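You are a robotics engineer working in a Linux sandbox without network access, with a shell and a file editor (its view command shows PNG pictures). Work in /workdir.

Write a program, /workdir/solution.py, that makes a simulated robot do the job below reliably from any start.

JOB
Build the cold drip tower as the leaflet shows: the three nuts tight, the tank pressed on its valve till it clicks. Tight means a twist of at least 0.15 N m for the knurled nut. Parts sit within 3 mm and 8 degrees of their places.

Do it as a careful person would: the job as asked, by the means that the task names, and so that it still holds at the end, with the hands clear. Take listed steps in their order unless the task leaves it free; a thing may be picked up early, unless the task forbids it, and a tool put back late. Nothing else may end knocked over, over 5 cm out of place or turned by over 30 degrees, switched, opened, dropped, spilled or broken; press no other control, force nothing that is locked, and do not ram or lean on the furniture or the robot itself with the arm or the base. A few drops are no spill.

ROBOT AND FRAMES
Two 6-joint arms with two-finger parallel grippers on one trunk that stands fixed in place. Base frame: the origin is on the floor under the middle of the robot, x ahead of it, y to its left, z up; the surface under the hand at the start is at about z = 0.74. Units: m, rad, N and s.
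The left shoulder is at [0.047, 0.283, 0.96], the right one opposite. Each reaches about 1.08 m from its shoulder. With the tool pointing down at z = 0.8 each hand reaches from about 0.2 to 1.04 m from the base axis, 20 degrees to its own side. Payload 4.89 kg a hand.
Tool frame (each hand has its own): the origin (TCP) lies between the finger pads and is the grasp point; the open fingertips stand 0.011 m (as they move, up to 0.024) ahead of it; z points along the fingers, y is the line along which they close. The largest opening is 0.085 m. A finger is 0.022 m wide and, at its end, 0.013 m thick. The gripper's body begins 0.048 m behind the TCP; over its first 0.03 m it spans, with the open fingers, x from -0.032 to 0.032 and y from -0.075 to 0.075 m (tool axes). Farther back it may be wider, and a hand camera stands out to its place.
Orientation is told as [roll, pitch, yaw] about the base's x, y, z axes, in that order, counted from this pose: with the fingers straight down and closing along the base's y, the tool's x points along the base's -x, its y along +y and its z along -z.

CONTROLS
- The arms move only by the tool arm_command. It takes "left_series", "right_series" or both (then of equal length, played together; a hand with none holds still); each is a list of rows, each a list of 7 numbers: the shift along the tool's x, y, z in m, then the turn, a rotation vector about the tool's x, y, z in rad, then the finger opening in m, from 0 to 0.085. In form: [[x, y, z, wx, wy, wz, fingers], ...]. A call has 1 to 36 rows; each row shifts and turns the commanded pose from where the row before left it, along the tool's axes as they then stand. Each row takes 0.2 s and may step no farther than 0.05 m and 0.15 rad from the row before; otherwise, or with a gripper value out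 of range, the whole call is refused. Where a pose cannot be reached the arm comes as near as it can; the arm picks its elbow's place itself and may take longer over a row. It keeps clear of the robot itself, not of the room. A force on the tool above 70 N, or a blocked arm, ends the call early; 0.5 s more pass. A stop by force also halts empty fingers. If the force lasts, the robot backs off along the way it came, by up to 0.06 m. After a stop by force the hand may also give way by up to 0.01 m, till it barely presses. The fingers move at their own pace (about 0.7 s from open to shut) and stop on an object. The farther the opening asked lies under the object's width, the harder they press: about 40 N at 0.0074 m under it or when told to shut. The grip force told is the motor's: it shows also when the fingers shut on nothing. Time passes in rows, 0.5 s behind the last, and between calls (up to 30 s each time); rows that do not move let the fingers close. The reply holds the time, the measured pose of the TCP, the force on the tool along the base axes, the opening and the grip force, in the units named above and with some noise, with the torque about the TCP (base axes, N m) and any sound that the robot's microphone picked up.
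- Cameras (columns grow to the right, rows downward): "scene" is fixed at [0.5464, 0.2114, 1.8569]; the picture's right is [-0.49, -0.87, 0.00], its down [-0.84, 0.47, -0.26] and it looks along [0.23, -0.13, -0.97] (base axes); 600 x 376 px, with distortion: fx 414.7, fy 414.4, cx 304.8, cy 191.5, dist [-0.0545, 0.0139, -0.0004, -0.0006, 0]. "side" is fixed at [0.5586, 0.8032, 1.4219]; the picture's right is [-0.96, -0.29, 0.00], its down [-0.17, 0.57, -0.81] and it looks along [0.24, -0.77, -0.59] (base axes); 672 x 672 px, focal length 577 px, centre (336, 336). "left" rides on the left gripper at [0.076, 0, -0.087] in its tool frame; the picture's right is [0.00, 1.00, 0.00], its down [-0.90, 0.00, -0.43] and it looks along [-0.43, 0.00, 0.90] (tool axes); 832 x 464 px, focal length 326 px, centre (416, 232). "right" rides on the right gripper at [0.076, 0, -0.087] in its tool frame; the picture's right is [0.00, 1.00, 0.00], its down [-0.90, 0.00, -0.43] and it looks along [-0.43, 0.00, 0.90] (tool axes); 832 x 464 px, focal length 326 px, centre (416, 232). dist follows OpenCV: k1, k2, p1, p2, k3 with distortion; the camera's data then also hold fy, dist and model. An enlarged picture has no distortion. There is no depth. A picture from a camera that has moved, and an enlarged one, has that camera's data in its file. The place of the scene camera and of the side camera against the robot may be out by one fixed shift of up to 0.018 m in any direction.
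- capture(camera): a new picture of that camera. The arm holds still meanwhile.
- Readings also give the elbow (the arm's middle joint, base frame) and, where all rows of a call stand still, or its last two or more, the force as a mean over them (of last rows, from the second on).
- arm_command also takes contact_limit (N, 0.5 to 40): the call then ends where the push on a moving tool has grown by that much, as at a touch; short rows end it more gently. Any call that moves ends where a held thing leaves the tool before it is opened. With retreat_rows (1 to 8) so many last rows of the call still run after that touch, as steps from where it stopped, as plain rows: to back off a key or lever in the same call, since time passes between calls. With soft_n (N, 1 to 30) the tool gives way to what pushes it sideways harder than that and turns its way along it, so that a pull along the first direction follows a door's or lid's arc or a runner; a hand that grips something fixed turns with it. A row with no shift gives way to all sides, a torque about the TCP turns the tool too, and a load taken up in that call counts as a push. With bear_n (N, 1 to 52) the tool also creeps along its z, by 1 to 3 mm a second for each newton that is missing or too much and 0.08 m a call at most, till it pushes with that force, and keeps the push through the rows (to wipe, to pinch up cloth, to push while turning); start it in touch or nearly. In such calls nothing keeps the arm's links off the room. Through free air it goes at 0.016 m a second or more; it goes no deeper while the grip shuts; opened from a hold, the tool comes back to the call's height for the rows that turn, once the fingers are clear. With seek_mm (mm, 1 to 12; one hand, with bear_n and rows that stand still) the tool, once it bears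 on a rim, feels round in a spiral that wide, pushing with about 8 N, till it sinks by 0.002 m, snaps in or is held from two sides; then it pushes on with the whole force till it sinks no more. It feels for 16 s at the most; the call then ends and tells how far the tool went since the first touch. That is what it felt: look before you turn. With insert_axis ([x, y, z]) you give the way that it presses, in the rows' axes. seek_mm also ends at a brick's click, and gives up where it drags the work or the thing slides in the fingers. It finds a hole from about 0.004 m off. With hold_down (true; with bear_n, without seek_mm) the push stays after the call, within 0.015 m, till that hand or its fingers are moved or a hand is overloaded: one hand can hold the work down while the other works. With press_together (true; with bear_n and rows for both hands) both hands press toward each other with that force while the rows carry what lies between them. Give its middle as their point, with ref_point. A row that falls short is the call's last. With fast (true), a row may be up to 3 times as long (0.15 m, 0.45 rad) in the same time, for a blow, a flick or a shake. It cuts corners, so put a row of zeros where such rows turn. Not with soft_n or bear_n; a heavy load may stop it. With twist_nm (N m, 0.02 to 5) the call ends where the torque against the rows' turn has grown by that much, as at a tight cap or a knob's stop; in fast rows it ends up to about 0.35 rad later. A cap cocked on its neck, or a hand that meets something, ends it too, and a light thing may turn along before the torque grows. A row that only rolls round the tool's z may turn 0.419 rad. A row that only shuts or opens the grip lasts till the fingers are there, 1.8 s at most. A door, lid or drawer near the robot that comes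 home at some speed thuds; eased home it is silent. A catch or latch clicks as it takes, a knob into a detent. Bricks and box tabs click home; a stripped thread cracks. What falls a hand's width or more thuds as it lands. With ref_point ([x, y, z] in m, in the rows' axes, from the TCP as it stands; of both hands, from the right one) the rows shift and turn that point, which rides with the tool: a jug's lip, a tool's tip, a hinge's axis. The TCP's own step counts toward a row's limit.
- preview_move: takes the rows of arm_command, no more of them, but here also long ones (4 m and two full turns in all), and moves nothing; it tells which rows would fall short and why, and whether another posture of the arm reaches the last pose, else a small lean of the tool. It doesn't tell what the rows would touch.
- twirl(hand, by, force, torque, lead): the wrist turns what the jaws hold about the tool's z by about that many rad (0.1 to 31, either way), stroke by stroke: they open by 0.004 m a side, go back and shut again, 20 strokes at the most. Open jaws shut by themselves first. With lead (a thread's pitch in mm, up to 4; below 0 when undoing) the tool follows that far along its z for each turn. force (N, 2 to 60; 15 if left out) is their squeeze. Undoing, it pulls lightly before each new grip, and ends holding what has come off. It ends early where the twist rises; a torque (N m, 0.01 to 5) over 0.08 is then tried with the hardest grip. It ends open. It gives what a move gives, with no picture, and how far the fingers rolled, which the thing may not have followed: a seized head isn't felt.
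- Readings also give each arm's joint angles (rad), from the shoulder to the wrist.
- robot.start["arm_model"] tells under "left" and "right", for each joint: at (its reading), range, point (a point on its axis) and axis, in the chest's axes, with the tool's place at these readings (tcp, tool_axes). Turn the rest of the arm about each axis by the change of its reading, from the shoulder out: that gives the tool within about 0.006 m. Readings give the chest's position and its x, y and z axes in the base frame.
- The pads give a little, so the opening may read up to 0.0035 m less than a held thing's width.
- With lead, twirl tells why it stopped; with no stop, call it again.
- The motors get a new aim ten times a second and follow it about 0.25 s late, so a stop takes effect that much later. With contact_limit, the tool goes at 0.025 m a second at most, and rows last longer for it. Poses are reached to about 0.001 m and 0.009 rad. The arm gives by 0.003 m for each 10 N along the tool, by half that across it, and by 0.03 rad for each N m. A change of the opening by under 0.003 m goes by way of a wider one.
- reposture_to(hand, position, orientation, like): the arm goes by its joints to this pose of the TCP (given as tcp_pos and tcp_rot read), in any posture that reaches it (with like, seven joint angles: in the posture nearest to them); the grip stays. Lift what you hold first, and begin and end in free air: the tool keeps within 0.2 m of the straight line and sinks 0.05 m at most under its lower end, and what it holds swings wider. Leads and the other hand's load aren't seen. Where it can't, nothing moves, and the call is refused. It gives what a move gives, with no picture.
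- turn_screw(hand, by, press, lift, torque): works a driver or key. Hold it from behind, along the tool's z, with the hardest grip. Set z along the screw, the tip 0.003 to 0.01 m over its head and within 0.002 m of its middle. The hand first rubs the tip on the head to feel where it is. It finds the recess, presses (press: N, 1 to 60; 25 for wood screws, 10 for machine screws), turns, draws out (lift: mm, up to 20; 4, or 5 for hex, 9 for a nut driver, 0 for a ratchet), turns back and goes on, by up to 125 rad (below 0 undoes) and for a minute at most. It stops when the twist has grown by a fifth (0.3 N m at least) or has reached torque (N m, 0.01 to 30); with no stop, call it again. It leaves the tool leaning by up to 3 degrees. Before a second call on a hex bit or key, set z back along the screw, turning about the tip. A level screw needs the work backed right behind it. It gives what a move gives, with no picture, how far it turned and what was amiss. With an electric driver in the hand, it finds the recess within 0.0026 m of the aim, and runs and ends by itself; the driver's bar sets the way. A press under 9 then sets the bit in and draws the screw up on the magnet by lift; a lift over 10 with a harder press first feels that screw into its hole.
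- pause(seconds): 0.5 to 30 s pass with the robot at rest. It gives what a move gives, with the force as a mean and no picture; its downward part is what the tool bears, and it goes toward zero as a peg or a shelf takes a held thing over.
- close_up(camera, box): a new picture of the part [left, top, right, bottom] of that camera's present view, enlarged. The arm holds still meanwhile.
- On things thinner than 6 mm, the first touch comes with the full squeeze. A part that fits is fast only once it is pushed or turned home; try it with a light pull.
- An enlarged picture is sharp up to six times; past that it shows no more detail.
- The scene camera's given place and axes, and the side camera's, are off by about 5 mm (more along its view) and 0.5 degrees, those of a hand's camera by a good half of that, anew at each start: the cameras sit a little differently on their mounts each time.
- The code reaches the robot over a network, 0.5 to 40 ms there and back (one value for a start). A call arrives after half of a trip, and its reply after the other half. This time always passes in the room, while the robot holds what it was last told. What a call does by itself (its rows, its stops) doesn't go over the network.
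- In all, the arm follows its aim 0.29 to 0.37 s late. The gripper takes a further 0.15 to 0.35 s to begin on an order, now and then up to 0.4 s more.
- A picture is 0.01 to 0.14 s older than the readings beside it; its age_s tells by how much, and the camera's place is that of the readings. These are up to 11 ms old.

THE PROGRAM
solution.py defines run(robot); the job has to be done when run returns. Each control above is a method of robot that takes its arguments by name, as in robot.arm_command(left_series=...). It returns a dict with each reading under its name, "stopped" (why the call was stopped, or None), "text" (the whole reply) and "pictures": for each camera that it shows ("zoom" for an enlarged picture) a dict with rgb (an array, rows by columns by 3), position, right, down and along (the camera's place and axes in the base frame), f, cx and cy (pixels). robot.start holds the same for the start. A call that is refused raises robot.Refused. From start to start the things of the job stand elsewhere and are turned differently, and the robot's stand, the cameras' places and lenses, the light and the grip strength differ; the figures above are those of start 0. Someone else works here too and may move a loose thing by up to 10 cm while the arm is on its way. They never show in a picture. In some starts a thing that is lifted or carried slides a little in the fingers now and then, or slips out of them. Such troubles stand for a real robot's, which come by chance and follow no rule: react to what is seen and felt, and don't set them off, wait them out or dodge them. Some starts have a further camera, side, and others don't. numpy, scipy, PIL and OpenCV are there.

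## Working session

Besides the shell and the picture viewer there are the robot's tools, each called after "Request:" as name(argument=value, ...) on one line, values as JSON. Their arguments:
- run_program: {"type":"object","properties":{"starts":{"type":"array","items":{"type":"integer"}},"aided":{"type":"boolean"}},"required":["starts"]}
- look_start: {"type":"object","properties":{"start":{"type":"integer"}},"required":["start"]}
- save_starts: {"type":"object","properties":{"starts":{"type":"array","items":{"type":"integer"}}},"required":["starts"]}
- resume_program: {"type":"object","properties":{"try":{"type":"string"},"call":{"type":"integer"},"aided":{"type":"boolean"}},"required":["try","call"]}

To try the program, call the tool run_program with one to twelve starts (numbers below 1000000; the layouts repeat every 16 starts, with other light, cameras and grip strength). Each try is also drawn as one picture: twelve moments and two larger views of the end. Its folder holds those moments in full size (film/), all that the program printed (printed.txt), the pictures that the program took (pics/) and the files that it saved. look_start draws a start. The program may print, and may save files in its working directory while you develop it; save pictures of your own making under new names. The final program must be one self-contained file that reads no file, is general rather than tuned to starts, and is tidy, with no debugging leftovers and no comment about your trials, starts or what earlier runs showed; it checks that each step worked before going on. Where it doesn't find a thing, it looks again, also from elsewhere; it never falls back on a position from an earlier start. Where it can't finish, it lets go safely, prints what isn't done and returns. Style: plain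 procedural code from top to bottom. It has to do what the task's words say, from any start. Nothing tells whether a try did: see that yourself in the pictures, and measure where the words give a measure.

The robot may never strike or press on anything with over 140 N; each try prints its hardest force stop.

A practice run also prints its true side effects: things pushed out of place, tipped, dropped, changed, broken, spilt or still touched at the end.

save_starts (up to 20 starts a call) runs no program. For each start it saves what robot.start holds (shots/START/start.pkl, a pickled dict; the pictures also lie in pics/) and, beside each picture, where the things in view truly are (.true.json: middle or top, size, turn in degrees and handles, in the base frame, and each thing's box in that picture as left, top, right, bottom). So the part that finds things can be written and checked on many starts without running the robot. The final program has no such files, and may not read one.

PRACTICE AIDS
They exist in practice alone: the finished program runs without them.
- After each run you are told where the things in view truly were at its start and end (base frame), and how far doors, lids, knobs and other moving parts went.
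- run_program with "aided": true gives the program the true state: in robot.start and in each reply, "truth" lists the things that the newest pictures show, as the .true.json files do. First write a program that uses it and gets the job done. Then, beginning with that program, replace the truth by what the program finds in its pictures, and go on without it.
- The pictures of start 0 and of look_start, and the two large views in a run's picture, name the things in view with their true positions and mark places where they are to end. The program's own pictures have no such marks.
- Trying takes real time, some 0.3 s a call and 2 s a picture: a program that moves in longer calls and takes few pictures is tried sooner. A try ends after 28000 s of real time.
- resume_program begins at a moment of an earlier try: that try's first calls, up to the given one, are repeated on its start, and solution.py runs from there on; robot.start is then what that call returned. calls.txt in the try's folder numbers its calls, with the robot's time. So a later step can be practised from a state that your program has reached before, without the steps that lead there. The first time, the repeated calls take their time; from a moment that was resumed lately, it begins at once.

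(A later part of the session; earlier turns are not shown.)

```bash
cd /workdir; cat dev/p8_steps.py dev/p0_head.py
```

```text
# ---------------------------------------------------------------- making room

def spots_for(thing, rest, floors):
    """The poses in which a part would rest wholly on one of these floors, each a map of room and a height."""
    outside = np.unique(np.round(points_of(thing, rest)[:, :2] / CELL).astype(int), axis=0)
    cells = np.argwhere((np.abs(GRID[::3, ::3, 1]) < 0.5) & (GRID[::3, ::3, 0] < 0.9)) * 3
    poses = []
    for room, height in floors:
        under = np.clip(cells[:, None] + outside, 0, np.array(room.shape) - 1)
        poses += [shifted(rest, GRID[i, j] + UP * (height - TABLE)) for i, j in cells[room[under[..., 0], under[..., 1]].min(1) > 0.007]]
    return poses


def gap_between(thing, pose, other):
    """About how far a part in this pose would be from another, seen from above."""
    points = placed(inverse(pose), points_of(other))
    return prism_distance(max(thing.shape, key=lambda prism: prism[3])[:6] + (-1, 1), points).min()


def put_down(job, thing, rest):
    """Brings a part to rest like this on a free spot that is easy to reach. Tells whether it did."""
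    poses = spots_for(thing, rest, [(job.table_room, TABLE), (job.tray_room, TABLE + 0.005)])
    spots = np.array([placed(pose, middle_of(thing)) for pose in poses]).reshape(-1, 3) * [1, 1, 0] + UP * (TABLE + 0.021)
    size = max(prism[3] for prism in thing.shape) if lean_of(rest) < 1 else middle_of(thing)[2] + 0.02
    room = parts_distance(job, spots, [thing]) - size
    from_site = np.linalg.norm(spots - placed(job.site, [0, 0.015, 0.021]), axis=1) - size
    costs = 2 * np.clip(1 - room / 0.06, 0, 1) + 3 * np.clip(1 - from_site / 0.2, 0, 1) + 5 * np.abs(spots[:, 0] - 0.72)
    costs += np.linalg.norm(spots - thing.pose[0], axis=1)
    tried = []
    for k in np.argsort(costs):
        if room[k] > 0.012 and from_site[k] > 0.1 and len(tried) < 8 and all(np.linalg.norm(spots[k] - spot) > 0.06 for spot in tried):
            tried.append(spots[k])
            there = SimpleNamespace(**dict(vars(thing), pose=poses[k]))
            if lean_of(rest) < 1 or choose_grasp(job, there, place_at(upright(*spots[k, :2], TABLE + 0.005), 24)):
                if move(job, thing, place_at(poses[k], 1 if 'deck' in thing.name else 24)):
                    return True
    return False


def set_aside(job, thing):
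    """Stands a part on a free spot; one that has fallen and can't be stood up as it lies is laid there. Tells whether it was."""
    if not holds(job, thing) and choose_grasp(job, thing) is None:
        return False
    rests = [upright(0, 0, 0, yaw_of(thing.pose))]
    if thing.name in LYING:
        rests += [shifted(resting(thing, np.radians(LYING[thing.name][0]), yaw), 0.005 * UP) for yaw in (np.pi, np.pi / 2, -np.pi / 2)]
    return any(put_down(job, thing, rest) for rest in rests)


def make_way(job, thing):
    """Sets aside a loose neighbour that keeps the hands from a part. Tells whether it did."""
    loose = [other for other in job.things if other is not thing and not other.built]
    loose.sort(key=lambda other: cdist(points_of(other), points_of(thing)).min())
    for k, neighbour in enumerate([] if holds(job, thing) else loose[:5]):
        if choose_grasp(without(job, loose[:k + 1]), thing):
            return set_aside(job, neighbour)
    return False


def awkward_parts(job, steps, site):
    """The parts that would be under the base or out of the hands' reach, if the tower were built on this site."""
    base, poses = job.things[0], [thing.pose for thing in job.things]
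    awkward = [thing for thing, _ in steps if gap_between(base, site, thing) < 0.012]
    base.pose = site
    for thing in awkward:
        thing.pose = None
    for thing, place in steps:
        if thing.pose is not None and choose_grasp(job, thing) is None:
            awkward.append(thing)
        thing.pose = seat_of(place)
    for thing, pose in zip(job.things, poses):
        thing.pose = pose
    return awkward


def nut_reach(site):
    """The reach to spare for a hand that comes straight down on the farthest nut of a tower on this site."""
    over = [(placed(site, np.array([*POSTS[0], 290]) * MM), FINGERS_DOWN)]
    return max(body_balls(hand, postures_of(hand, over), np.zeros((1, 4)))[2][0] for hand in SIDE)


def trouble_of(thing):
    """How much trouble it is to set a part aside."""
    return 3 if thing.name == 'valve' or 'deck' in thing.name else 1


def choose_site(job, steps):
    """A pose for the base where both hands can work on the tower, and the parts that must make way for it."""
    base, options = job.things[0], []
    sites = [pose for pose in spots_for(base, upright(0, 0, 0, -np.pi / 2), [(job.table_room, TABLE)])
             if pose[0][0] > 0.675 and abs(pose[0][1]) < 0.25 and nut_reach(pose) > 0.012]
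    costs = np.zeros(len(sites))
    for k, site in enumerate(sites):
        costs[k] = 8 * drop_risk(job, site[0] + 0.23 * UP) + 4 * abs(site[0][0] - 0.735) + 3 * abs(site[0][1] - 0.04)
        for thing, _ in steps:
            away = thing.pose[0] - site[0]
            if abs(away[1]) < 0.2:
                gap = gap_between(base, site, thing)
                crowding = 1 if gap < 0.012 else 0.6 * max(1 - gap / 0.08, away[0] > 0 and abs(away[1]) < 0.09)
                costs[k] += crowding * trouble_of(thing)
    for k in np.argsort(costs):
        if len(options) < 3 and all(np.linalg.norm(sites[k][0] - site[0]) > 0.03 for _, site, _ in options):
            awkward = awkward_parts(job, steps, sites[k])
            options.append((costs[k] / 2 + sum(trouble_of(thing) for thing in awkward), sites[k], awkward))
            if not awkward:
                break
    if not options:
        raise RuntimeError('there is no room for the tower')
    return min(options, key=lambda option: option[0])[1:]


# ---------------------------------------------------------------- the steps of the leaflet

def leaflet_steps(job):
    """Each part with its place, in the order of the leaflet."""
    base, carafe, dark_deck, cup, sieve, plate, pale_deck, valve, tank, lid = (named(job, name)[0] for name in (
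        'base', 'carafe', 'dark deck', 'cup', 'sieve', 'plate', 'pale deck', 'valve', 'tank', 'lid'))
    dark_legs, pale_legs = (sorted(named(job, name), key=lambda leg: -leg.pose[0][1]) for name in ('dark leg', 'pale leg'))
    steps = [(carafe, place_on([base], 20, 6.2, 6))]
    steps += [(leg, place_on([base], 20, 14, 12, 4, post)) for leg, post in zip(dark_legs, POSTS)]
    steps += [(dark_deck, place_on(dark_legs, 100, 24, 4, 1)), (cup, place_on([dark_deck], -14.3, 24.3, 5)),
              (sieve, place_on([cup], 4.3, 61.7, 3, fall=22)), (plate, place_on([cup], 60, 6, 4))]
    steps += [(leg, place_on([under], 110, 14, 12, 4, tilt=0.3)) for leg, under in zip(pale_legs, dark_legs)]
    steps += [(pale_deck, place_on(pale_legs, 85, 22, 4, 1))]
    steps += [(nut, place_on([leg], 102, 5, 3, short=3.7)) for nut, leg in zip(named(job, 'nut'), pale_legs)]
    return steps + [(valve, place_on([pale_deck], -10.4, 20.4, 5, fall=5)), (tank, place_on([valve], 32, 9.6, 8, short=4)),
                    (lid, place_on([tank], 72.8, 5.8, 4))]


def build(job):
    survey(job)
    base, steps = job.things[0], leaflet_steps(job)
    job.site, awkward = choose_site(job, steps)
    for thing, place in [(base, place_at(job.site, 1))] + steps:
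        awkward = [other for other in awkward if other is not thing and not set_aside(job, other)]
        for attempt in range(6):
            if move(job, thing, place):
                break
            if attempt == 5 or not (set_aside(job, thing) or make_way(job, thing)):
                raise RuntimeError(f'the {thing.name} does not go into its place')
        if thing.name == 'nut':
            tighten(job, thing, named(job, 'pale deck')[0])
        if thing.name == 'tank':
            press_home(job, thing, place)
        thing.built = True
        print(f'The {thing.name} is in place.')


def clear_hands(job):
    """Sets down what is still held and takes both hands away."""
    for thing in job.things:
        if holds(job, thing):
            straight(job, thing.hand, shifted(job.aim[thing.hand], UP * (TABLE - 0.01 - thing.pose[0][2])), 0.004, contact_limit=3)
            let_go(job, thing, thing.hand)
    for hand in SIDE:
        stand_back(job, hand)


def run(robot):
    names = [name for name in COLOURS for _ in range(3 if name in ('dark leg', 'pale leg', 'nut') else 1)]
    job = SimpleNamespace(robot=robot, reply=robot.start, searches=0, bumps=0, leaflet=1.03, right_edge=-0.48, clicked=set(), first_round=[],
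                          gap={hand: OPEN for hand in SIDE}, mount={hand: np.zeros(6) for hand in SIDE},
                          things=[SimpleNamespace(name=name, shape=SHAPES[name], pose=None, hand=None, built=False, barred=[]) for name in names])
    job.aim = {hand: tool_pose(job, hand) for hand in SIDE}
    for work in build, clear_hands:
        try:
            work(job)
        except (RuntimeError, robot.Refused) as trouble:
            print(f'Stopped: {trouble}. Not in place:', ', '.join(thing.name for thing in job.things if not thing.built))
"""Builds the cold drip tower in the order of its leaflet, with both arms and both hand cameras."""
import re
from types import SimpleNamespace

import cv2
import numpy as np
from scipy import ndimage
from scipy.spatial.distance import cdist
from scipy.spatial.transform import Rotation

MM = 0.001
EYE = np.eye(3)
UP = EYE[2]
TABLE, TABLE_FRONT = 0.74, 0.6
SIDE = {'left': 1, 'right': -1}
OTHER = {'left': 'right', 'right': 'left'}


# ---------------------------------------------------------------- poses: (position, rotation matrix)

def turn(vector):
    return Rotation.from_rotvec(vector).as_matrix()


def turn_of(matrix):
    return Rotation.from_matrix(matrix).as_rotvec()


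def unit(v):
    return v / np.maximum(np.linalg.norm(v, axis=-1, keepdims=True), 1e-12)


def upright(x, y, z, yaw=0.0):
    return np.array([x, y, z], float), turn(UP * yaw)


def chain(a, b):
    return a[0] + a[1] @ b[0], a[1] @ b[1]


def inverse(a):
    return -a[1].T @ a[0], a[1].T


def shifted(pose, by):
    return pose[0] + by, pose[1]


def placed(pose, points):
    return np.asarray(points) @ pose[1].T + pose[0]


def yaw_of(pose):
    return np.arctan2(pose[1][1, 0], pose[1][0, 0])


def lean_of(pose):
    return np.arccos(np.clip(pose[1][2, 2], -1, 1))


def levelled(pose):
    """A pose that leans only a little, set straight up."""
    return upright(*pose[0], yaw_of(pose)) if lean_of(pose) < 0.15 else pose


def wrap(angle, period=2 * np.pi):
    return (angle + period / 2) % period - period / 2
```

```bash
cd /workdir; cat dev/p5_grasp.py dev/p6_survey.py
```

```text
# ---------------------------------------------------------------- choosing how to hold a part

# the width between the fingers (for a deck: where the inner finger bears), the height of the pads' lowest corner,
# and the tilts of the tool that suit the part
TILTS = (0, 15, 30, 38, 42, 46, 50, 57)
GRIPS = {
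    'base': (70.5, 20, (0, 12, 25, 40)),
    'carafe': (57.5, 48, TILTS),
    'dark leg': (10, 101, TILTS),
    'dark deck': (20.9, -5, TILTS),
    'cup': (46, 46, TILTS),
    'sieve': (12, 41, TILTS),
    'plate': (14, 10, TILTS),
    'pale leg': (20, 58, TILTS),
    'pale deck': (6.8, 5.5, (45,)),
    'nut': (24, 2.5, TILTS),
    'valve': (32, 17, TILTS),
    'tank': (58, 48, TILTS),
    'lid': (14, 10.5, TILTS),
}
# for a part that has fallen over: the width between the fingers, where on its axis they close, and the hand's heading against that axis
FALLEN_GRIPS = {
    'carafe': [(57.5, 62, 0)],
    'tank': [(58, 62, 0)],
    'cup': [(46, 58, 0)],
    'sieve': [(12, 48, 0)],
    'dark leg': [(20, 82, 0), (20, 50, 0), (20, 20, 0)],
    'pale leg': [(20, 70, 0), (20, 45, 0), (20, 20, 0)],
    'nut': [(24, 18, 0), (16, 8, 90), (21, 8, 75), (24, 8, 60), (26, 12, 15), (26, 10, 30), (26, 9, 45)],
    'valve': [(32, 37, 0), (32, 26, 0)],
}
DECK_EDGES = (73.1, 69, 38.9, 69)


def tool_frame(heading, tilt):
    return turn(UP * heading) @ turn([0, -tilt, 0]) @ FINGERS_DOWN


def grasp_option(at, heading, tilt, low, width, slack, shift):
    """A way to hold a part: the tool's pose in the part's frame, the width held, and the opening to come down with."""
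    frame = tool_frame(heading, tilt)
    middle = np.array([at[0], at[1], low + 0.011 * (np.cos(tilt) + abs(np.sin(tilt)))])
    return SimpleNamespace(pose=(middle - (fingertip(width) - 0.011) * frame[:, 2] + shift, frame),
                           cost=abs(tilt) + 0.1 * (tilt < 0) + 100 * np.linalg.norm(shift), width=width, opening=min(width + 2 * slack, OPEN))


def rolled_options(thing, option, floor):
    """The same grasp of a lying part with the hand rolled round the part to either side, as far as the floor allows."""
    balls, options = hand_balls(option.opening), []
    for roll in (-0.5, -0.25, 0.25, 0.5):
        pose = chain(upright(0, 0, 0, roll), option.pose)
        if (placed(chain(thing.pose, pose), balls[:, :3])[:, 2] - balls[:, 3]).min() > floor + MM:
            options.append(SimpleNamespace(pose=pose, cost=option.cost + 4 * abs(roll), width=option.width, opening=option.opening))
    return options


def fallen_options(thing):
    """The ways to hold a part that lies on its side or stands on its head: with the pads just off the floor, or else with their ends."""
    axis, floor, options = thing.pose[1][:, 2], max(points_of(thing)[:, 2].min(), TABLE), []
    on_head = axis[2] < -0.9
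    grips = [grip for grip in FALLEN_GRIPS[thing.name] if abs(axis[2]) < 0.3 or not grip[2]]
    for rank, (width, along, skew) in enumerate(grips):
        middle = placed(thing.pose, UP * along * MM)
        headings = np.arange(0, 360, 15) if on_head else np.unique(np.array([skew, -skew, 180 + skew, 180 - skew]) % 360)
        for tilt in np.radians(TILTS + tuple(-tilt for tilt in TILTS[1:])):
            deep = max(middle[2] - 0.011 * (np.cos(tilt) + abs(np.sin(tilt))), floor + 0.003)
            for low, cost in [(deep, rank)] + [(middle[2] - 0.0045, rank + 3)] * int(abs(tilt) < 0.3):
                for heading in np.arctan2(axis[1], axis[0]) + np.radians(headings):
                    option = grasp_option(middle, heading, tilt, low, width * MM, 6 * MM, 0)
                    option.pose, option.cost = chain(inverse(thing.pose), option.pose), option.cost + cost
                    options += [option] + ([] if on_head or skew else rolled_options(thing, option, floor))
    return options


def grasp_options(thing, headings):
    """Round parts are held across their middle, from so many headings; a deck is held between its middle hole and an edge."""
    if lean_of(thing.pose) > 0.8:
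        return fallen_options(thing)
    width, low, tilts = GRIPS[thing.name]
    low = max(low, 1.5) if points_of(thing)[:, 2].min() < TABLE + 0.015 else low
    tilts, options = np.radians(sorted(set(tilts) | {-tilt for tilt in tilts})), []
    for tilt in tilts:
        if 'deck' in thing.name:
            slack, shift = (2, 0.5) if thing.name == 'pale deck' else (5, 0)
            for quarter, edge in enumerate(DECK_EDGES):
                way = turn(UP * quarter * np.pi / 2)[:, 1] * MM
                options += [grasp_option(way * (edge + width) / 2, quarter * np.pi / 2 + flip, tilt, low * MM,
                                         (edge - width) * MM, slack * MM, way * shift) for flip in (0, np.pi)]
        else:
            count = 4 if thing.name == 'dark leg' else headings
            shifts = (0, min(0.3 * width, 8) * MM) if tilt > 0.9 else (0,)
            slack = 5 if thing.name in ('base', 'nut') else 9
            options += [grasp_option((0, 0), heading, tilt, low * MM, width * MM, slack * MM, -shift * turn(UP * heading)[:, 0])
                        for heading in np.arange(count) * 2 * np.pi / count for shift in shifts]
    if thing.name == 'base':  # it is heavy, and hangs steadiest when the fingers close across it at a slant
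        for option in options:
            option.cost += 4 * abs(1 - 2 * option.pose[1][0, 1] ** 2)
    return options


def hover_height(thing):
    """How far over its grasp the open hand is well clear of the part."""
    return max(bounds(thing.shape)[7] - GRIPS[thing.name][1] * MM + 0.02, 0.045)


def pose_costs(job, hand, poses, opening, rise, skip):
    """How awkward each tool pose is, together with the way straight up from it; infinite where it can't be done."""
    postures = postures_of(hand, [shifted(pose, UP * rise * k) for pose in poses for k in (0, 0.5, 1)])
    centres, radii, spare = body_balls(hand, postures, hand_balls(opening))
    spare = spare.reshape(-1, 3).min(1)
    costs, good = np.full(len(poses), np.inf), spare > 0.002
    if good.any():
        room = (room_distance(job, centres[np.repeat(good, 3)], skip) - radii).reshape(good.sum(), 3, -1)
        crowding = (np.clip(1 - room / 0.025, 0, 1) ** 2).max(1) @ np.where(radii > 0.008, 1.0, 0.03)
        lowest = centres[::3][good]
        on_rim = at_cells(job.rims, lowest) & (lowest[..., 2] - radii < TABLE + 0.011)
        cost = crowding + 0.6 * on_rim.sum(1) + np.clip(1 - spare[good] / 0.035, 0, 1) + 0.1 * np.abs(postures[::3, 6][good])
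        costs[good] = np.where((room - np.where(radii > 0.008, 4 * MM, 0)).min((1, 2)) > -0.5 * MM, cost, np.inf)
    return costs


def best_placing(job, hand, thing, grasp, width, place):
    """The cost and the pose of the best of a part's turns at its place, when held with this tool pose."""
    poses = [chain(place.pose, upright(0, 0, 0, 2 * np.pi * k / place.turns)) for k in range(place.turns)]
    tools = [shifted(chain(pose, grasp), UP * place.fall) for pose in poses]
    costs = pose_costs(job, hand, tools, min(width + 0.008, OPEN), max(place.depth + 0.012 - place.fall, 0.03), [thing])
    costs[[lean_of((None, -frame)) > place.tilt + 0.1 for _, frame in tools]] = np.inf
    return costs.min(), poses[costs.argmin()]


def best_grasp(job, thing, place, options):
    best = np.inf, None
    skip = [] if thing.name == 'base' else [thing]
    for hand in SIDE:
        costs = np.full(len(options), np.inf)
        for opening in {option.opening for option in options}:
            same = [k for k, option in enumerate(options) if option.opening == opening]
            poses = [chain(thing.pose, options[k].pose) for k in same]
            costs[same] = pose_costs(job, hand, poses, opening, hover_height(thing), skip)
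        costs += [option.cost for option in options]
        for at, frame in thing.barred:
            if np.linalg.norm(at - thing.pose[0]) < 0.15:
                costs += [2 * (frame[:, 1] @ thing.pose[1] @ option.pose[1][:, 1]) ** 4 for option in options]
        tried = set()
        for k in np.argsort(costs):
            kind = tuple(np.round([options[k].width, options[k].pose[0][2], *options[k].pose[1][2]], 3))
            if costs[k] >= best[0] or (place and place.turns == 24 and kind in tried):
                continue
            tried.add(kind)
            total = costs[k] + (best_placing(job, hand, thing, options[k].pose, options[k].width, place)[0] if place else 0)
            if total < best[0]:
                best = total, (hand, options[k])
    return best[1]


def choose_grasp(job, thing, place=None):
    """The hand and the grasp that suit both the part where it is and its place, or None."""
    return best_grasp(job, thing, place, grasp_options(thing, 24)) or best_grasp(job, thing, place, grasp_options(thing, 72))


# ---------------------------------------------------------------- surveying the table

# where each hand takes its wide pictures: x, y, heading, tilt
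STATIONS = {'left': [(0.68, 0.36, 0, 0), (0.74, 0.36, -1.2, 0), (0.74, 0.16, 0, 0), (0.86, 0.12, 0, 0.3)],
            'right': [(0.74, -0.16, 0, 0), (0.92, -0.32, 0, 0.3), (0.74, -0.36, 1.2, 0), (0.68, -0.36, 0, 0)]}
PADS = [slab(0.01, 2.68, 0.005, -26.2, 8.2, (10.8, 47.53 * side)) for side in (1, -1)]
MOUNT_SPREAD = np.array([3, 3, 4, 5, 5, 5]) * MM


def stand_back(job, hand):
    """Takes an empty hand out of the way."""
    goal = np.array([0.52, 0.36 * SIDE[hand], 1.05]), FINGERS_DOWN
    if np.linalg.norm(job.aim[hand][0] - goal[0]) > 0.01:
        travel(job, hand, goal)


def take_round(job, ahead=0.0):
    """Wide pictures of the whole table, from both hands."""
    pictures = []
    for hand in SIDE:
        stand_back(job, OTHER[hand])
        job.gap[hand] = OPEN
        for x, y, heading, tilt in STATIONS[hand]:
            if travel(job, hand, (np.array([x + ahead, y, 1.08 - abs(ahead)]), tool_frame(heading, tilt))):
                pictures.append(capture(job, hand))
    return pictures


def fit_pads(picture):
    """The edges of the open finger pads in a picture, held against where the pads truly are."""
    eye, axes = picture['camera']
    found = max((fit([dict(picture, hands=[])], PADS, shifted(picture['tool'], axes[:, 2] * depth), MOUNT_SPREAD, axes=axes, pivot=eye)
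                 for depth in (0, -0.008, 0.008)), key=lambda one: one.quality)
    found.pose = picture['tool']
    return found


def calibrate(job, pictures, fits=()):
    """Finds how the cameras sit on their mounts, from the open finger pads in the pictures and from the fits of parts."""
    pads = []
    for hand in SIDE:
        found = [fit_pads(picture) for picture in pictures if picture['hand'] == hand]
        pads += [one for one in found if one.quality > max(other.quality for other in found) - 0.07]
    errors = adjust(pads + list(fits), [np.zeros(6)] * len(pads) + [[0.01, 0.01, 0.01, 0.03, 0.03, 0.03]] * len(fits), MOUNT_SPREAD)
    for hand in SIDE:
        job.mount[hand] = job.mount[hand] + errors[hand]
    for picture in pictures:
        picture['camera'] = on_mount(picture['camera'], errors[picture['hand']])


def named(job, name):
    return [thing for thing in job.things if thing.name == name]


def on_ground(job, pictures, maps):
    """For each cell of the grid: the mean of the pictures' maps there."""
    maps = [masked(picture, values, blockers_of(job)) for picture, values in zip(pictures, maps)]
    return mean_over_views(pictures, maps, GRID[:, :, None] + 0.003 * UP)


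def bare_table(job, pictures):
    return on_ground(job, pictures, [likeness(job, picture, (0, 0, -0.2)) ** 0.3 for picture in pictures]) > 0.45


def rectangle(border):
    return cv2.boxPoints(cv2.minAreaRect(border)).round().astype(np.int32)


def filled_out(cells, least, hull):
    """The hulls of those patches of cells that have at least this area."""
    hulls = np.zeros(cells.shape, np.uint8)
    for border in cv2.findContours(ndimage.binary_opening(cells, iterations=2).astype(np.uint8), cv2.RETR_EXTERNAL, cv2.CHAIN_APPROX_NONE)[0]:
        if cv2.contourArea(border) * CELL ** 2 > least:
            cv2.fillConvexPoly(hulls, hull(border), 1)
    return hulls > 0


def table_top(job, leaflet):
    """The cells of the table, without those behind this x on the leaflet's side."""
    return job.on_table & ((GRID[..., 0] < leaflet) | (GRID[..., 1] < 0.04))


def map_ground(job, pictures):
    """For each cell of the grid: how far the bare table reaches round it, how far the flat floor of a tray, and whether it is a rim."""
    table = bare_table(job, pictures)
    tray = on_ground(job, pictures, [likeness(job, picture, TRAY_COLOUR) ** 0.5 * (1 - roughness(picture)) for picture in pictures]) > 0.3
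    tray &= ~table
    floors = tray.copy()
    for thing in job.things:
        local, ground = placed(inverse(thing.pose), GRID), table if thing.pose[0][2] < TABLE + 0.012 else floors
        ground |= np.min([prism_distance(prism[:6] + (-1, 1), local) for prism in thing.shape], 0) < 0.012
    floors = filled_out(floors, 0.003, rectangle)
    table &= (GRID[..., 0] < 1.0) & ~ndimage.binary_dilation(floors, iterations=2)
    job.rims = ndimage.binary_dilation(floors, iterations=4) & ~floors
    job.table_room, job.tray_room = (CELL * ndimage.distance_transform_edt(np.pad(ndimage.median_filter(bare, 3), 1))[1:-1, 1:-1]
                                     for bare in (table, tray))


def survey(job):
    """Finds all parts, and where the table and the trays are bare."""
    pictures = take_round(job)
    calibrate(job, pictures)
    job.white = {hand: table_colour([picture for picture in pictures if picture['hand'] == hand]) for hand in SIDE}
    job.on_table = filled_out(bare_table(job, pictures), 0.05, cv2.convexHull)
    job.right_edge = GRID[job.on_table][:, 1].min()
    for _ in range(2):
        fits = []
        for thing in job.things:
            fits.append(find(job, pictures, thing, table_top(job, 1.015)))
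            thing.pose = fits[-1].pose if fits[-1].quality > SURE else None
        calibrate(job, pictures, [found for found in fits if found.quality > SURE])
    for thing, found in zip(job.things, fits):
        thing.pose = thing.pose and levelled(found.pose)
    for thing, found in zip(job.things, fits):
        if found.quality < PLAIN:
            look_again(job, thing)
    for legs in named(job, 'dark leg'), named(job, 'pale leg'):
        legs.sort(key=lambda leg: leg.pose[0][1])
        row = legs[-1].pose[0] - legs[0].pose[0]
        for leg in legs:
            leg.pose = upright(*leg.pose[0], np.arctan2(row[1], row[0]))
    map_ground(job, pictures)
    job.first_round = pictures


def look_closely(job, thing):
    """Enlarged pictures of a part from two sides."""
    middle, pictures = placed(thing.pose, middle_of(thing)), []
    hand = 'left' if middle[1] > 0 else 'right'
    stand_back(job, OTHER[hand])
    for side in (1, -1):
        if watch(job, hand, middle, (35, 50, 65), (0.22, 0.28, 0.34), lambda way: side * way[:, 1], [thing]):
            pictures.append(look(job, hand, points_of(thing), 0.02))
    return pictures


def with_news(job, picture):
    """A wide picture with a map, from 0 to 1, of how much it differs from the one that the survey took from the same spot."""
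    for first in job.first_round:
        if first['hand'] == picture['hand'] and np.linalg.norm(first['camera'][0] - picture['camera'][0]) < 0.012:
            corners = placed(picture['camera'], 0.2 * np.array([[-2, -1, 2], [2, -1, 2], [2, 1, 2], [-2, 1, 2]]))
            warp = cv2.getPerspectiveTransform(project(first, corners), project(picture, corners))
            before = cv2.warpPerspective(first['image'], warp, (WIDTH, HEIGHT), borderMode=cv2.BORDER_REPLICATE)
            change = cv2.GaussianBlur(np.log((picture['image'] + 10) / (before + 10)), (0, 0), 1.5)
            return dict(picture, news=np.clip(np.abs(change - np.median(change, (0, 1))).max(2) / 0.2, 0, 1) ** 2)
    return picture


def without(job, things):
    """The job as it would be without these parts."""
    return SimpleNamespace(**dict(vars(job), things=[thing for thing in job.things if all(thing is not other for other in things)]))


def moved_parts(job, pictures):
    """The loose parts that the pictures don't show where they were."""
    loose = [thing for thing in job.things if thing.pose and not thing.built and not thing.hand]
    return [thing for thing in loose if refit(job, pictures, thing, thing.pose, 2 * MM, 0.02, 0.02).quality < SURE]


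def look_again(job, thing):
    """Searches for a part that isn't where it was: standing near by, or else resting in any way on the table, the base or a deck,
    wherever the pictures show something new.
    """
    job.searches += 1
    pictures, allowed, leans, best = [], table_top(job, 1.11), (0,) + LYING.get(thing.name, ()), (0, None)
    searches = [(cells_near(thing.pose[0], 0.13), (0,), None)] if thing.pose else []
    floors = [other for other in job.things if other.name in FLOORS and thing.name not in FLOORS and other.pose and thing.pose]
    searches += [(True, leans, floor) for floor in [None] + floors + [None]]
    for ahead, needed in ((0, 1.33), (-0.05, 1.27), (0.05, 1.2)) * (job.searches < 12):
        thing.pose = None
        pictures += take_round(job, ahead)
        compared, known = [with_news(job, picture) for picture in pictures], without(job, moved_parts(job, pictures[-8:]))
        for cells, guesses, floor in searches:
            thing.pose, views = None, compared if cells is True else pictures
            guess = find(known, views, thing, allowed & cells, guesses, floor)
            if guess.quality > 0.4:
                thing.pose, near = guess.pose, cells_near(placed(guess.pose, colour_points(thing).mean(0)), 0.025)
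                close = look_closely(job, thing)
                found = find(known, views, thing, near, leans, floor, close)
                if found.quality:
                    each = [refit(known, [picture], thing, found.pose, 0.7 * MM, 0.015, 0.01).quality for picture in close] or found.quality
                    best = max(best, (np.mean(each) + np.clip(guess.quality, 0.65, PLAIN), found.pose), key=lambda one: one[0])
                allowed &= ~near
            if best[0] > needed:
                thing.pose, points = best[1], points_of(thing, best[1])
                job.leaflet = max(job.leaflet, points[points[:, 1] > 0.05, 0].max(initial=0) + 0.01)
                return
    raise RuntimeError(f'the {thing.name} is nowhere to be seen')
```

```bash
cd /workdir; cat dev/p3_arm.py; cat dev/t67.py
```

```text
# ---------------------------------------------------------------- reach and clearance

FINGERS_DOWN = np.diag([-1.0, 1.0, -1.0])
CAMERA = np.array([0.0767, 0, -0.0863]), Rotation.from_matrix([[0, -0.9027, -0.4304], [1, 0, 0], [0, -0.4304, 0.9027]]).as_matrix()
OPEN = 0.085
UPPER_ARM, FOREARM, LONGEST = 0.425, 0.392, 0.813


def fingertip(gap):
    """How far the fingertips stand ahead of the TCP at this opening."""
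    return np.sqrt(0.05715 ** 2 - (gap / 2 - 0.0059) ** 2) - 0.033


def hand_balls(gap):
    """Balls (x, y, z, radius) in the tool frame that fill the gripper and its camera."""
    y, z = gap / 2 / MM, fingertip(gap) / MM
    half = [(x, y + 3.5, z - back, 4) for x in (-8, 0, 8) for back in (3, 10, 18, 26, 34)]
    half += [(x, y + 8.5, z - back, 5) for x in (-5, 5) for back in (12, 22, 32)]
    half += [(0, y + 8, z - 47, 14), (0, y + 24, z - 50, 12), (0, y / 2 + 10, z / 2 - 62, 18), (0, 12, -65, 19), (0, 28, -88, 21)]
    half += [(x, 68, -back, 9) for x in (-7, 7) for back in (41, 55, 70, 85)]
    body = [(82, 0, -98, 23), (50, 0, -117, 13), (-44, 0, -101, 27)] + [(0, 0, -back, 41) for back in (128, 165, 205, 242, 268)]
    return np.array(half + [(x, -y, z, r) for x, y, z, r in half] + body) * MM


def shape_balls(shape):
    """Small balls spread over a shape."""
    points = []
    for prism in shape:
        kind, x, y, half_x, _, _, z0, z1 = prism
        if kind != HOLE:
            rim = outline(prism)[0]
            rim = rim[::len(rim) // int(np.clip(half_x / 0.003, 4, 22))]
            rim = np.vstack([rim, (rim[::2] + [x, y]) / 2, [[x, y]]]) if half_x > 0.03 else rim
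            points += [np.column_stack([rim, np.full(len(rim), z)]) for z in np.linspace(z0, z1, 2 + int((z1 - z0) / 0.03))]
    points = np.vstack(points)
    return np.column_stack([points, np.zeros(len(points))])


def arm_axes(hand, tips, ways):
    """For TCP places and tool directions: the shoulder, the wrist, the normal of the arm's plane, and the wrist's middle link."""
    shoulder = np.array([0.06, 0.42 * SIDE[hand], 0.96])
    wrist = tips - 0.242 * ways
    out = wrist - shoulder
    bearing = np.arctan2(out[:, 1], out[:, 0]) + SIDE[hand] * np.arcsin(np.minimum(0.134 / np.hypot(out[:, 0], out[:, 1]), 1))
    across = np.column_stack([-np.sin(bearing), np.cos(bearing), np.zeros(len(out))])
    return shoulder, wrist, across, unit(np.cross(ways, across))


def postures_of(hand, poses):
    """Poses as rows of place, tool direction and roll of the last joint; such rows can be blended."""
    tips, frames = np.array([p for p, _ in poses]), np.array([r for _, r in poses])
    link = arm_axes(hand, tips, frames[:, :, 2])[3]
    roll = np.arctan2((link * frames[:, :, 1]).sum(1), -(link * frames[:, :, 0]).sum(1))
    return np.column_stack([tips, frames[:, :, 2], roll])


def frames_of(hand, postures):
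    ways, roll = unit(postures[:, 3:6]), postures[:, 6:]
    link = arm_axes(hand, postures[:, :3], ways)[3]
    x = -np.cos(roll) * link - np.sin(roll) * np.cross(ways, link)
    return np.stack([x, np.cross(ways, x), ways], 2)


def body_balls(hand, postures, balls):
    """Centres and radii of the balls of hand and arm in each posture, and how far within reach each posture is."""
    frames = frames_of(hand, postures)
    shoulder, wrist, across, link = arm_axes(hand, postures[:, :3], frames[:, :, 2])
    outward, bend = across * SIDE[hand], wrist - 0.1 * link
    end = bend + 0.134 * outward
    length = np.linalg.norm(end - shoulder, axis=1, keepdims=True)
    cosine = np.clip((UPPER_ARM ** 2 + length ** 2 - FOREARM ** 2) / (2 * UPPER_ARM * length), -1, 1)
    elbow = shoulder + UPPER_ARM * (cosine * (end - shoulder) + np.sqrt(1 - cosine ** 2) * np.cross(end - shoulder, across)) / length
    arm = [wrist - 0.05 * link, bend, bend - 0.025 * link, bend + 0.05 * outward, bend + 0.1 * outward, end + 0.025 * outward]
    arm += [end + (elbow - end) * k / 7 for k in range(8)] + [elbow - 0.138 * outward]
    centres = np.concatenate([postures[:, None, :3] + balls[:, :3] @ frames.transpose(0, 2, 1), np.stack(arm, 1)], 1)
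    radii = np.concatenate([balls[:, 3], [0.045, 0.047, 0.053, 0.056, 0.06, 0.06] + [0.07] * 9])
    spare = np.min([LONGEST - length[:, 0], length[:, 0] - 0.3, 0.2 * (2.9 - np.abs(postures[:, 6])),
                    0.2 * (0.9 - np.abs((frames[:, :, 2] * across).sum(1)))], 0)
    return centres, radii, spare


def parts_distance(job, points, skip=()):
    """The distance from points to all parts that stand about but those to skip, up to 0.14 m."""
    distance = np.full(points.shape[:-1], 0.14)
    for thing in job.things:
        if thing.pose is not None and not thing.hand and all(thing is not other for other in skip):
            local = placed(inverse(thing.pose), points)
            near = prism_distance(bounds(thing.shape), local) < distance
            if near.any():
                own = np.min([prism_distance(prism, local[near]) for prism in thing.shape if prism[0] != HOLE], 0)
                distance[near] = np.minimum(distance[near], own)
    return distance


def room_distance(job, points, skip=()):
    """The distance from points to the table, the wall, the leaning leaflet, the shelf right of the table, and the parts."""
    x, y, z = np.moveaxis(points, -1, 0)
    leaflet = np.maximum(0.85 * (job.leaflet - x) + 0.52 * (z - TABLE), 0.05 - y)
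    shelf = np.linalg.norm(np.maximum([0.828 - x, y - job.right_edge + 0.025, z - 0.875], 0), axis=0)
    return np.min([np.maximum(z - TABLE, 0.57 - x), 1.24 - x, leaflet, shelf, parts_distance(job, points, skip)], 0)


def loaded_balls(job, hand):
    """The balls of a hand as it is now, with what it holds."""
    balls = [hand_balls(max(job.reply[hand + '_finger_gap'], job.gap[hand]))]
    for thing in job.things:
        if thing.hand == hand:
            load = shape_balls(thing.shape)
            balls.append(np.column_stack([placed(thing.grasp, load[:, :3]), load[:, 3]]))
    return np.vstack(balls)


def arm_now(job, hand):
    centres, radii, _ = body_balls(hand, postures_of(hand, [job.aim[hand]]), loaded_balls(job, hand))
    return centres[0], radii


def clearance(job, hand, postures, balls, skip=(), other=None):
    """For each posture: the room left round hand and arm, and the reach to spare. other holds the other arm's balls."""
    centres, radii, spare = body_balls(hand, postures, balls)
    room = np.full(len(postures), -1.0)
    good = spare > -0.01
    if good.any():
        room[good] = (room_distance(job, centres[good], skip) - radii).min(1)
    if good.any() and other is not None:
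        mine, theirs = radii > 0.008, other[1] > 0.008
        apart = cdist(centres[good][:, mine].reshape(-1, 3), other[0][theirs]) - other[1][theirs]
        room[good] = np.minimum(room[good], (apart.min(1).reshape(good.sum(), -1) - radii[mine]).min(1) - 0.03)
    return room, spare


def blend(corners, stride=0.02):
    """Postures at even steps along the straight pieces between corner postures."""
    pieces = [corners[:1]]
    for a, b in zip(corners, corners[1:]):
        pieces.append(np.linspace(a, b, 2 + int(travel_length(b - a) / stride))[1:])
    return np.vstack(pieces)


def travel_length(step):
    return np.maximum(np.linalg.norm(step[..., :3], axis=-1), 0.4 * np.linalg.norm(step[..., 3:], axis=-1))


def vias_near(end, far, size, random):
    """Postures above and round one end of a way, some of them turned towards its other end."""
    vias = end + (far - end) * random.random((40, 1)) ** 3 * 0.5
    vias[:, :3] += size * random.random((40, 1)) * (UP + random.random((40, 1)) * random.normal([-0.5, 0, -0.5], [0.8, 0.8, 0.4], (40, 3)))
    vias[:, 3] += 2 * size * random.random(40) ** 3
    vias[:, 3:6] = unit(vias[:, 3:6])
    return vias


def vias_beside(end, far, random):
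    """Postures all along a way and to its sides, from a little higher than this end to well over both ends."""
    vias = end + (far - end) * random.random((80, 1)) ** 2
    vias[:, :2] += random.normal([0.3, 0], 1, (80, 2)) * 0.1 * random.random((80, 1))
    vias[:, 2] = end[2] + 0.01 + (max(far[2] - end[2], 0) + 0.1) * random.random(80) ** 1.5
    vias[:, 3:6] = unit(vias[:, 3:6])
    return vias


def drop_risk(job, feet):
    """About how likely a part is lost if it slips out with its foot at these points: off the table, or far at its back."""
    x, y, z = np.moveaxis(feet, -1, 0)
    fall, to_edge = np.maximum(z - TABLE, 0), np.minimum(x - TABLE_FRONT, y - job.right_edge)
    return np.exp(-(np.maximum(to_edge, 0) / (0.04 + 0.3 * fall)) ** 2) + 0.4 * fall + np.exp((x - 1.1) / 0.06)


def find_path(job, hand, goal):
    """The corner postures of a short way to the goal that stays within reach and well clear of everything, or None.

    A part is carried low and away from the table's edges.
    """
    random, load = np.random.default_rng(0), [thing for thing in job.things if thing.hand == hand]
    ends, balls, other = postures_of(hand, [job.aim[hand], goal]), loaded_balls(job, hand), arm_now(job, OTHER[hand])
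    end_room, end_spare = clearance(job, hand, ends, balls, other=other)
    nearest = min(0.66, ends[:, 0].min()) if load else 0

    def is_free(start, stop):
        postures = blend(np.array([start, stop]))
        away = np.linalg.norm(postures[:, None, :3] - ends[:, :3], axis=2)
        needed = np.minimum(margin, (end_room - MM + 0.25 * np.maximum(away - 0.02, 0)).min(1))
        return ((body_balls(hand, postures, balls[:1])[2] >= min(0, end_spare.min() - MM)).all()
                and (clearance(job, hand, postures, balls, other=other)[0] >= needed).all())

    def free_vias(end, far):
        vias = list(vias_near(end, far, size, random)) + (list(vias_beside(end, far, random)) if load else [])
        return [end] + [via for via in vias if via[0] >= nearest and is_free(end, via)]

    if end_room[1] < -MM:
        return None
    rounds = [(0.035, 0.15), (0.025, 0.25), (0.014, 0.3), (0.005, 0.3)]
    for margin, size in [(0.014, 0.08)] * any(thing.name == 'base' for thing in load) + rounds:
        if not load and is_free(*ends):
            return ends
        firsts, lasts = free_vias(*ends), free_vias(*ends[::-1])
        paths = np.array([[ends[0], first, last, ends[1]] for first in firsts for last in lasts])
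        costs = travel_length(np.diff(paths, axis=1))
        for thing in load:
            feet = np.linspace(paths[:, :-1, :3], paths[:, 1:, :3], 8) - UP * (ends[0, 2] - points_of(thing)[:, 2].min())
            costs *= 0.04 + drop_risk(job, feet).mean(0) + 10 * (parts_distance(job, feet[1:-1, :, 1]).min(0) < min(margin, end_room.min()))[:, None]
        order = np.argsort(costs.sum(1))
        for corners in paths[order[np.unique(np.geomspace(1, len(order), 200 if load else 60).astype(int)) - 1]]:
            if is_free(*corners[1:3]):
                return corners
    return None


# ---------------------------------------------------------------- moving the arms

def tool_pose(job, hand):
    """The measured pose of a TCP."""
    return np.array(job.reply[hand + '_tcp_pos']), Rotation.from_euler('xyz', job.reply[hand + '_tcp_rot']).as_matrix() @ FINGERS_DOWN


def take_reply(job, hand, reply, resync=False):
    """Keeps the readings; after a call that didn't run as given, the commanded pose is the measured one."""
    job.reply = reply
    now = tool_pose(job, hand)
    astray = np.linalg.norm(now[0] - job.aim[hand][0]) > 0.008 or np.linalg.norm(turn_of(now[1].T @ job.aim[hand][1])) > 0.03
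    if resync or astray or reply['stopped'] or 'short by' in reply['text']:
        job.aim[hand] = now
    for thing in job.things:
        if thing.hand == hand:
            thing.pose = chain(now, thing.grasp)
            if 'snap' in reply['text'] or 'click' in reply['text']:
                job.clicked.add(thing.name)


def follow(job, hand, poses, rest=0, **options):
    """Runs through the poses, one a row, and then rests for some rows. Returns why it was stopped, or None."""
    poses = list(poses) + [poses[-1]] * rest
    for first in range(0, len(poses), 36):
        rows = []
        for pose in poses[first:first + 36]:
            shift, rotation = chain(inverse(job.aim[hand]), pose)
            rows.append([float(v) for v in (*shift, *turn_of(rotation), job.gap[hand])])
            job.aim[hand] = pose
        take_reply(job, hand, job.robot.arm_command(**{hand + '_series': rows}, **options))
        if job.reply['stopped'] or job.aim[hand] is not pose:
            return job.reply['stopped'] or 'the arm fell short'
    return None


def straight(job, hand, goal, stride=0.02, **options):
    """Moves the TCP to a pose on a straight line."""
    start = job.aim[hand]
    shift, spin = goal[0] - start[0], turn_of(start[1].T @ goal[1])
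    count = 1 + int(max(np.linalg.norm(shift) / stride, np.linalg.norm(spin) / min(10 * stride, 0.14)))
    return follow(job, hand, [(start[0] + shift * k, start[1] @ turn(spin * k)) for k in np.arange(1, count + 1) / count], **options)


def rows_along(hand, postures):
    """The tool poses of these postures, with more of them where the tool turns fast."""
    poses, rows = list(zip(postures[:, :3], frames_of(hand, postures))), []
    for a, b in zip(poses, poses[1:]):
        spin = turn_of(a[1].T @ b[1])
        count = 1 + int(np.linalg.norm(spin) / 0.145)
        rows += [(a[0] + (b[0] - a[0]) * k, a[1] @ turn(spin * k)) for k in np.arange(1, count + 1) / count]
    return rows


def travel(job, hand, goal):
    """Moves the TCP to a pose round all that is in the way. Tells whether it got there."""
    for _ in range(2):
        corners = find_path(job, hand, goal)
        if corners is None:
            return False
        stride = 0.03 if any(thing.hand == hand for thing in job.things) else 0.045
        stopped = follow(job, hand, rows_along(hand, blend(corners, stride)), rest=2)
        if not stopped:
            job.aim[hand] = tool_pose(job, hand)[0], job.aim[hand][1]
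            return True
        if 'limit' in stopped or 'blocked' in stopped or np.linalg.norm(job.reply[hand + '_wrist_force']) > 25:
            job.bumps += 1
            if job.bumps == 3:
                raise RuntimeError('the arm keeps meeting something unseen')
            return False
        if job.reply['stopped']:
            return False
        take_reply(job, hand, job.robot.pause(seconds=0.5), resync=True)
    return False


def settle(job, hand, goal, point=np.zeros(3)):
    """Brings a point of the tool's frame as near to its goal as the motors' small steps allow."""
    for allowed in np.linspace(0.4, 0.8, 7) * MM:
        now = tool_pose(job, hand)
        error, spin = placed(goal, point) - placed(now, point), turn_of(goal[1] @ now[1].T)
        spin *= np.abs(spin) > 12 * allowed
        if np.linalg.norm(error * [1, 1, 0.3]) < allowed and not spin.any():
            return
        frame = turn(0.75 * spin) @ job.aim[hand][1]
        if straight(job, hand, (placed(job.aim[hand], point) + 0.8 * error - frame @ point, frame), rest=1, contact_limit=15):
            return


def grip(job, hand, gap):
    """Sets the opening and returns what it then reads."""
    job.gap[hand] = float(np.clip(gap, 0, OPEN))
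    follow(job, hand, [job.aim[hand]])
    return job.reply[hand + '_finger_gap']


import pickle,numpy as np,collections
R=pickle.load(open('/tmp/hov.pkl','rb')); D=collections.defaultdict(list)
for n,run,T,S,F,ray in R: D[n].append((T,S,F,ray))
for n,v in D.items():
    T,S,F,ray=(np.array(x) for x in zip(*v))
    E={'survey':S,'raw':F,'zsnap':F+ray*((S-F)[:,2]/ray[:,2])[:,None],'near':F+ray*((S-F)*ray).sum(1)[:,None]}
    E['half']=(E['near']+F)/2
    print(n,len(v),'elev %.0f'%np.degrees(np.arcsin(-ray[:,2])).mean())
    for k,e in E.items():
        e=(e-T)*1000; print('   %-7s'%k,'mean',e.mean(0).round(1),'sd',e.std(0).round(1),'xy90 %.1f max %.1f'%(np.percentile(np.linalg.norm(e[:,:2],axis=1),90),np.linalg.norm(e[:,:2],axis=1).max()))
```

```bash
cd /workdir/dev; cp -r /workdir/dev /workdir/bak10; python3 t67.py | grep -A5 -E "deck|nut|lid|valve"; cat ed.py; cat rs2.py; cat x1.py; cat x3.py
```

```text
dark deck 33 elev 58
   survey  mean [0.  0.1 0.6] sd [0.5 0.6 0.5] xy90 1.1 max 1.8
   raw     mean [-0.4 -0.1  0.6] sd [0.5 0.9 0.3] xy90 0.9 max 5.4
   zsnap   mean [-0.4 -0.2  0.6] sd [0.5 0.9 0.5] xy90 0.9 max 5.3
   near    mean [-0.3 -0.2  0.5] sd [0.3 0.8 0.7] xy90 0.8 max 4.1
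   half    mean [-0.3 -0.1  0.6] sd [0.4 0.8 0.5] xy90 0.9 max 4.7
--
pale deck 26 elev 30
   survey  mean [0.  0.  0.8] sd [0.5 0.6 0.4] xy90 1.1 max 1.4
   raw     mean [-1.3  0.  -0. ] sd [0.3 0.2 0.3] xy90 1.7 max 2.1
   zsnap   mean [-2.7 -0.2  0.8] sd [0.8 0.5 0.4] xy90 3.7 max 4.6
   near    mean [-0.7  0.1 -0.4] sd [0.4 0.4 0.3] xy90 1.2 max 1.7
   half    mean [-1.   0.  -0.2] sd [0.3 0.3 0.3] xy90 1.4 max 1.9
nut 26 elev 50
   survey  mean [ 0.7  0.3 -0.3] sd [0.7 0.8 0.5] xy90 1.6 max 2.7
   raw     mean [ 0.5 -0.1 -1.7] sd [0.6 0.6 0.4] xy90 1.6 max 2.2
   zsnap   mean [-0.6 -0.2 -0.3] sd [0.7 0.7 0.5] xy90 1.6 max 2.9
   near    mean [-0.1 -0.  -0.7] sd [0.5 0.5 0.4] xy90 1.2 max 1.5
   half    mean [ 0.2 -0.1 -1.2] sd [0.6 0.5 0.3] xy90 1.2 max 1.6
valve 26 elev 55
   survey  mean [ 0.2 -0.   0.1] sd [0.7 0.9 0.4] xy90 1.5 max 2.3
   raw     mean [-0.5  0.3 -0.2] sd [0.4 0.4 0.3] xy90 1.2 max 1.3
   zsnap   mean [-0.7  0.4  0.1] sd [0.5 0.6 0.4] xy90 1.5 max 2.4
   near    mean [-0.4  0.2 -0.3] sd [0.5 0.4 0.4] xy90 1.1 max 1.5
   half    mean [-0.4  0.3 -0.3] sd [0.4 0.4 0.3] xy90 1.2 max 1.4
lid 26 elev 50
   survey  mean [ 0.   0.1 -0.3] sd [0.5 0.8 1. ] xy90 1.3 max 1.6
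   raw     mean [ 0.6  0.1 -1.6] sd [0.4 0.3 0.4] xy90 1.4 max 1.5
   zsnap   mean [-0.3  0.2 -0.3] sd [0.8 0.5 1. ] xy90 1.5 max 2.0
   near    mean [-0.2  0.2 -0.5] sd [0.6 0.5 0.7] xy90 1.3 max 1.5
   half    mean [ 0.2  0.1 -1. ] sd [0.5 0.4 0.5] xy90 1.1 max 1.2
def sub(f,*pairs):
    s=open(f).read()
    for a,b in zip(pairs[::2],pairs[1::2]):
        assert a in s,(f,a); s=s.replace(a,b)
    open(f,'w').write(s)


def build(job):
    d=pickle.load(open('/workdir/runs/040_start291/state%04d.pkl'%CALL,'rb'))
    for k,v in d.items(): setattr(job,k,v)
    JOB[0]=job
    thing,place=[(t,p) for t,p in leaflet_steps(job) if t.name=='pale deck'][0]
    thing.pose[0][2]=0.7615
    for dx,dy,deeper in ((0,0,3),(1,0,3),(-1,0,3),(0,1,3),(0,-1,3),(0,0,0.5)):
        place.pose=seat_of(place); hand,option=choose_grasp(job,thing,place)
        hover_over(job,thing,hand,option)
        rest, goal, rise = thing.pose, shifted(chain(thing.pose, option.pose),np.array([dx,dy,0])*MM), UP * hover_height(thing)
        straight(job, hand, shifted(goal, rise), rest=1)
        straight(job, hand, shifted(goal, 0.007 * UP), 0.005, rest=1, contact_limit=4)
        settle(job, hand, shifted(goal, 0.007 * UP))
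        r=straight(job, hand, shifted(job.aim[hand], -(0.007+deeper*MM) * UP), 0.002, contact_limit=3)
        log('TRY',dx,dy,deeper,bool(r),mm(tool_pose(job,hand)[0]-goal[0])); brief(job,hand,'down')
        grip(job, hand, option.width - 0.011); brief(job,hand,'grip')
        z=job.aim[hand]
        straight(job, hand, shifted(z, UP * 0.03), 0.005, rest=2); brief(job,hand,'up')
        look(job,hand,points_of(thing)+0.03*UP); log('   ',[ (t['centre'],t['tilt'],t['yaw']) for t in TRUTH if t['name']=='pale deck'])
        straight(job, hand, shifted(z, -UP * 0.003), 0.003, contact_limit=3); brief(job,hand,'back')
        thing.width=option.width
        let_go(job,thing,hand)


def yaws(job):
    tr=job.robot.capture(camera='scene').get('truth',[])
    return ' '.join(sorted({'%s:%.0f'%(t['name'][0]+t['name'].split()[-1][0],t['yaw']) for t in tr if any(k in t['name'] for k in ('leg','nut'))}))
wrapf('tighten',lambda r,m,job,*a:log('  => tight'),lambda *a:log('== TIGHTEN'))
wrapf('press_home',lambda r,m,job,t,p:log('  clicked',job.clicked))


# stress test of the recovery: the fingers are opened on purpose in mid carry
RNG=np.random.default_rng(START)
DROPS={n:[1] for n in [('sieve','nut'),('cup','pale deck'),('nut','tank'),('carafe','valve'),('dark deck','lid'),('nut','pale deck'),('sieve','nut'),('dark deck','nut'),('plate','nut'),('carafe','nut'),('dark deck','lid'),('nut','pale deck')][START%12]}
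SEENP=[]
_follow=follow
ARMED=[None]
def follow(job,hand,poses,rest=0,**k):
    if ARMED[0] is not None and ARMED[0].hand==hand and len(poses)>5 and not k:
        thing=ARMED[0]; ARMED[0]=None
        n=max(2,int(len(poses)*RNG.uniform(0.1,0.7))); gap=job.gap[hand]
        _follow(job,hand,poses[:n]); log('  DROP',thing.name,ps(thing.pose))
        grip(job,hand,thing.width+0.012); grip(job,hand,gap); holds(job,thing)
        return 'dropped'
    return _follow(job,hand,poses,rest,**k)
def _arm(job,thing,place):
    if place.supports and not any(t is thing for t in SEENP):
        SEENP.append(thing); l=DROPS.get(thing.name,[])
        if l and l.pop(0): ARMED[0]=thing
wrapf('bring_over',lambda r,m,*a:ARMED.__setitem__(0,None),_arm)
```

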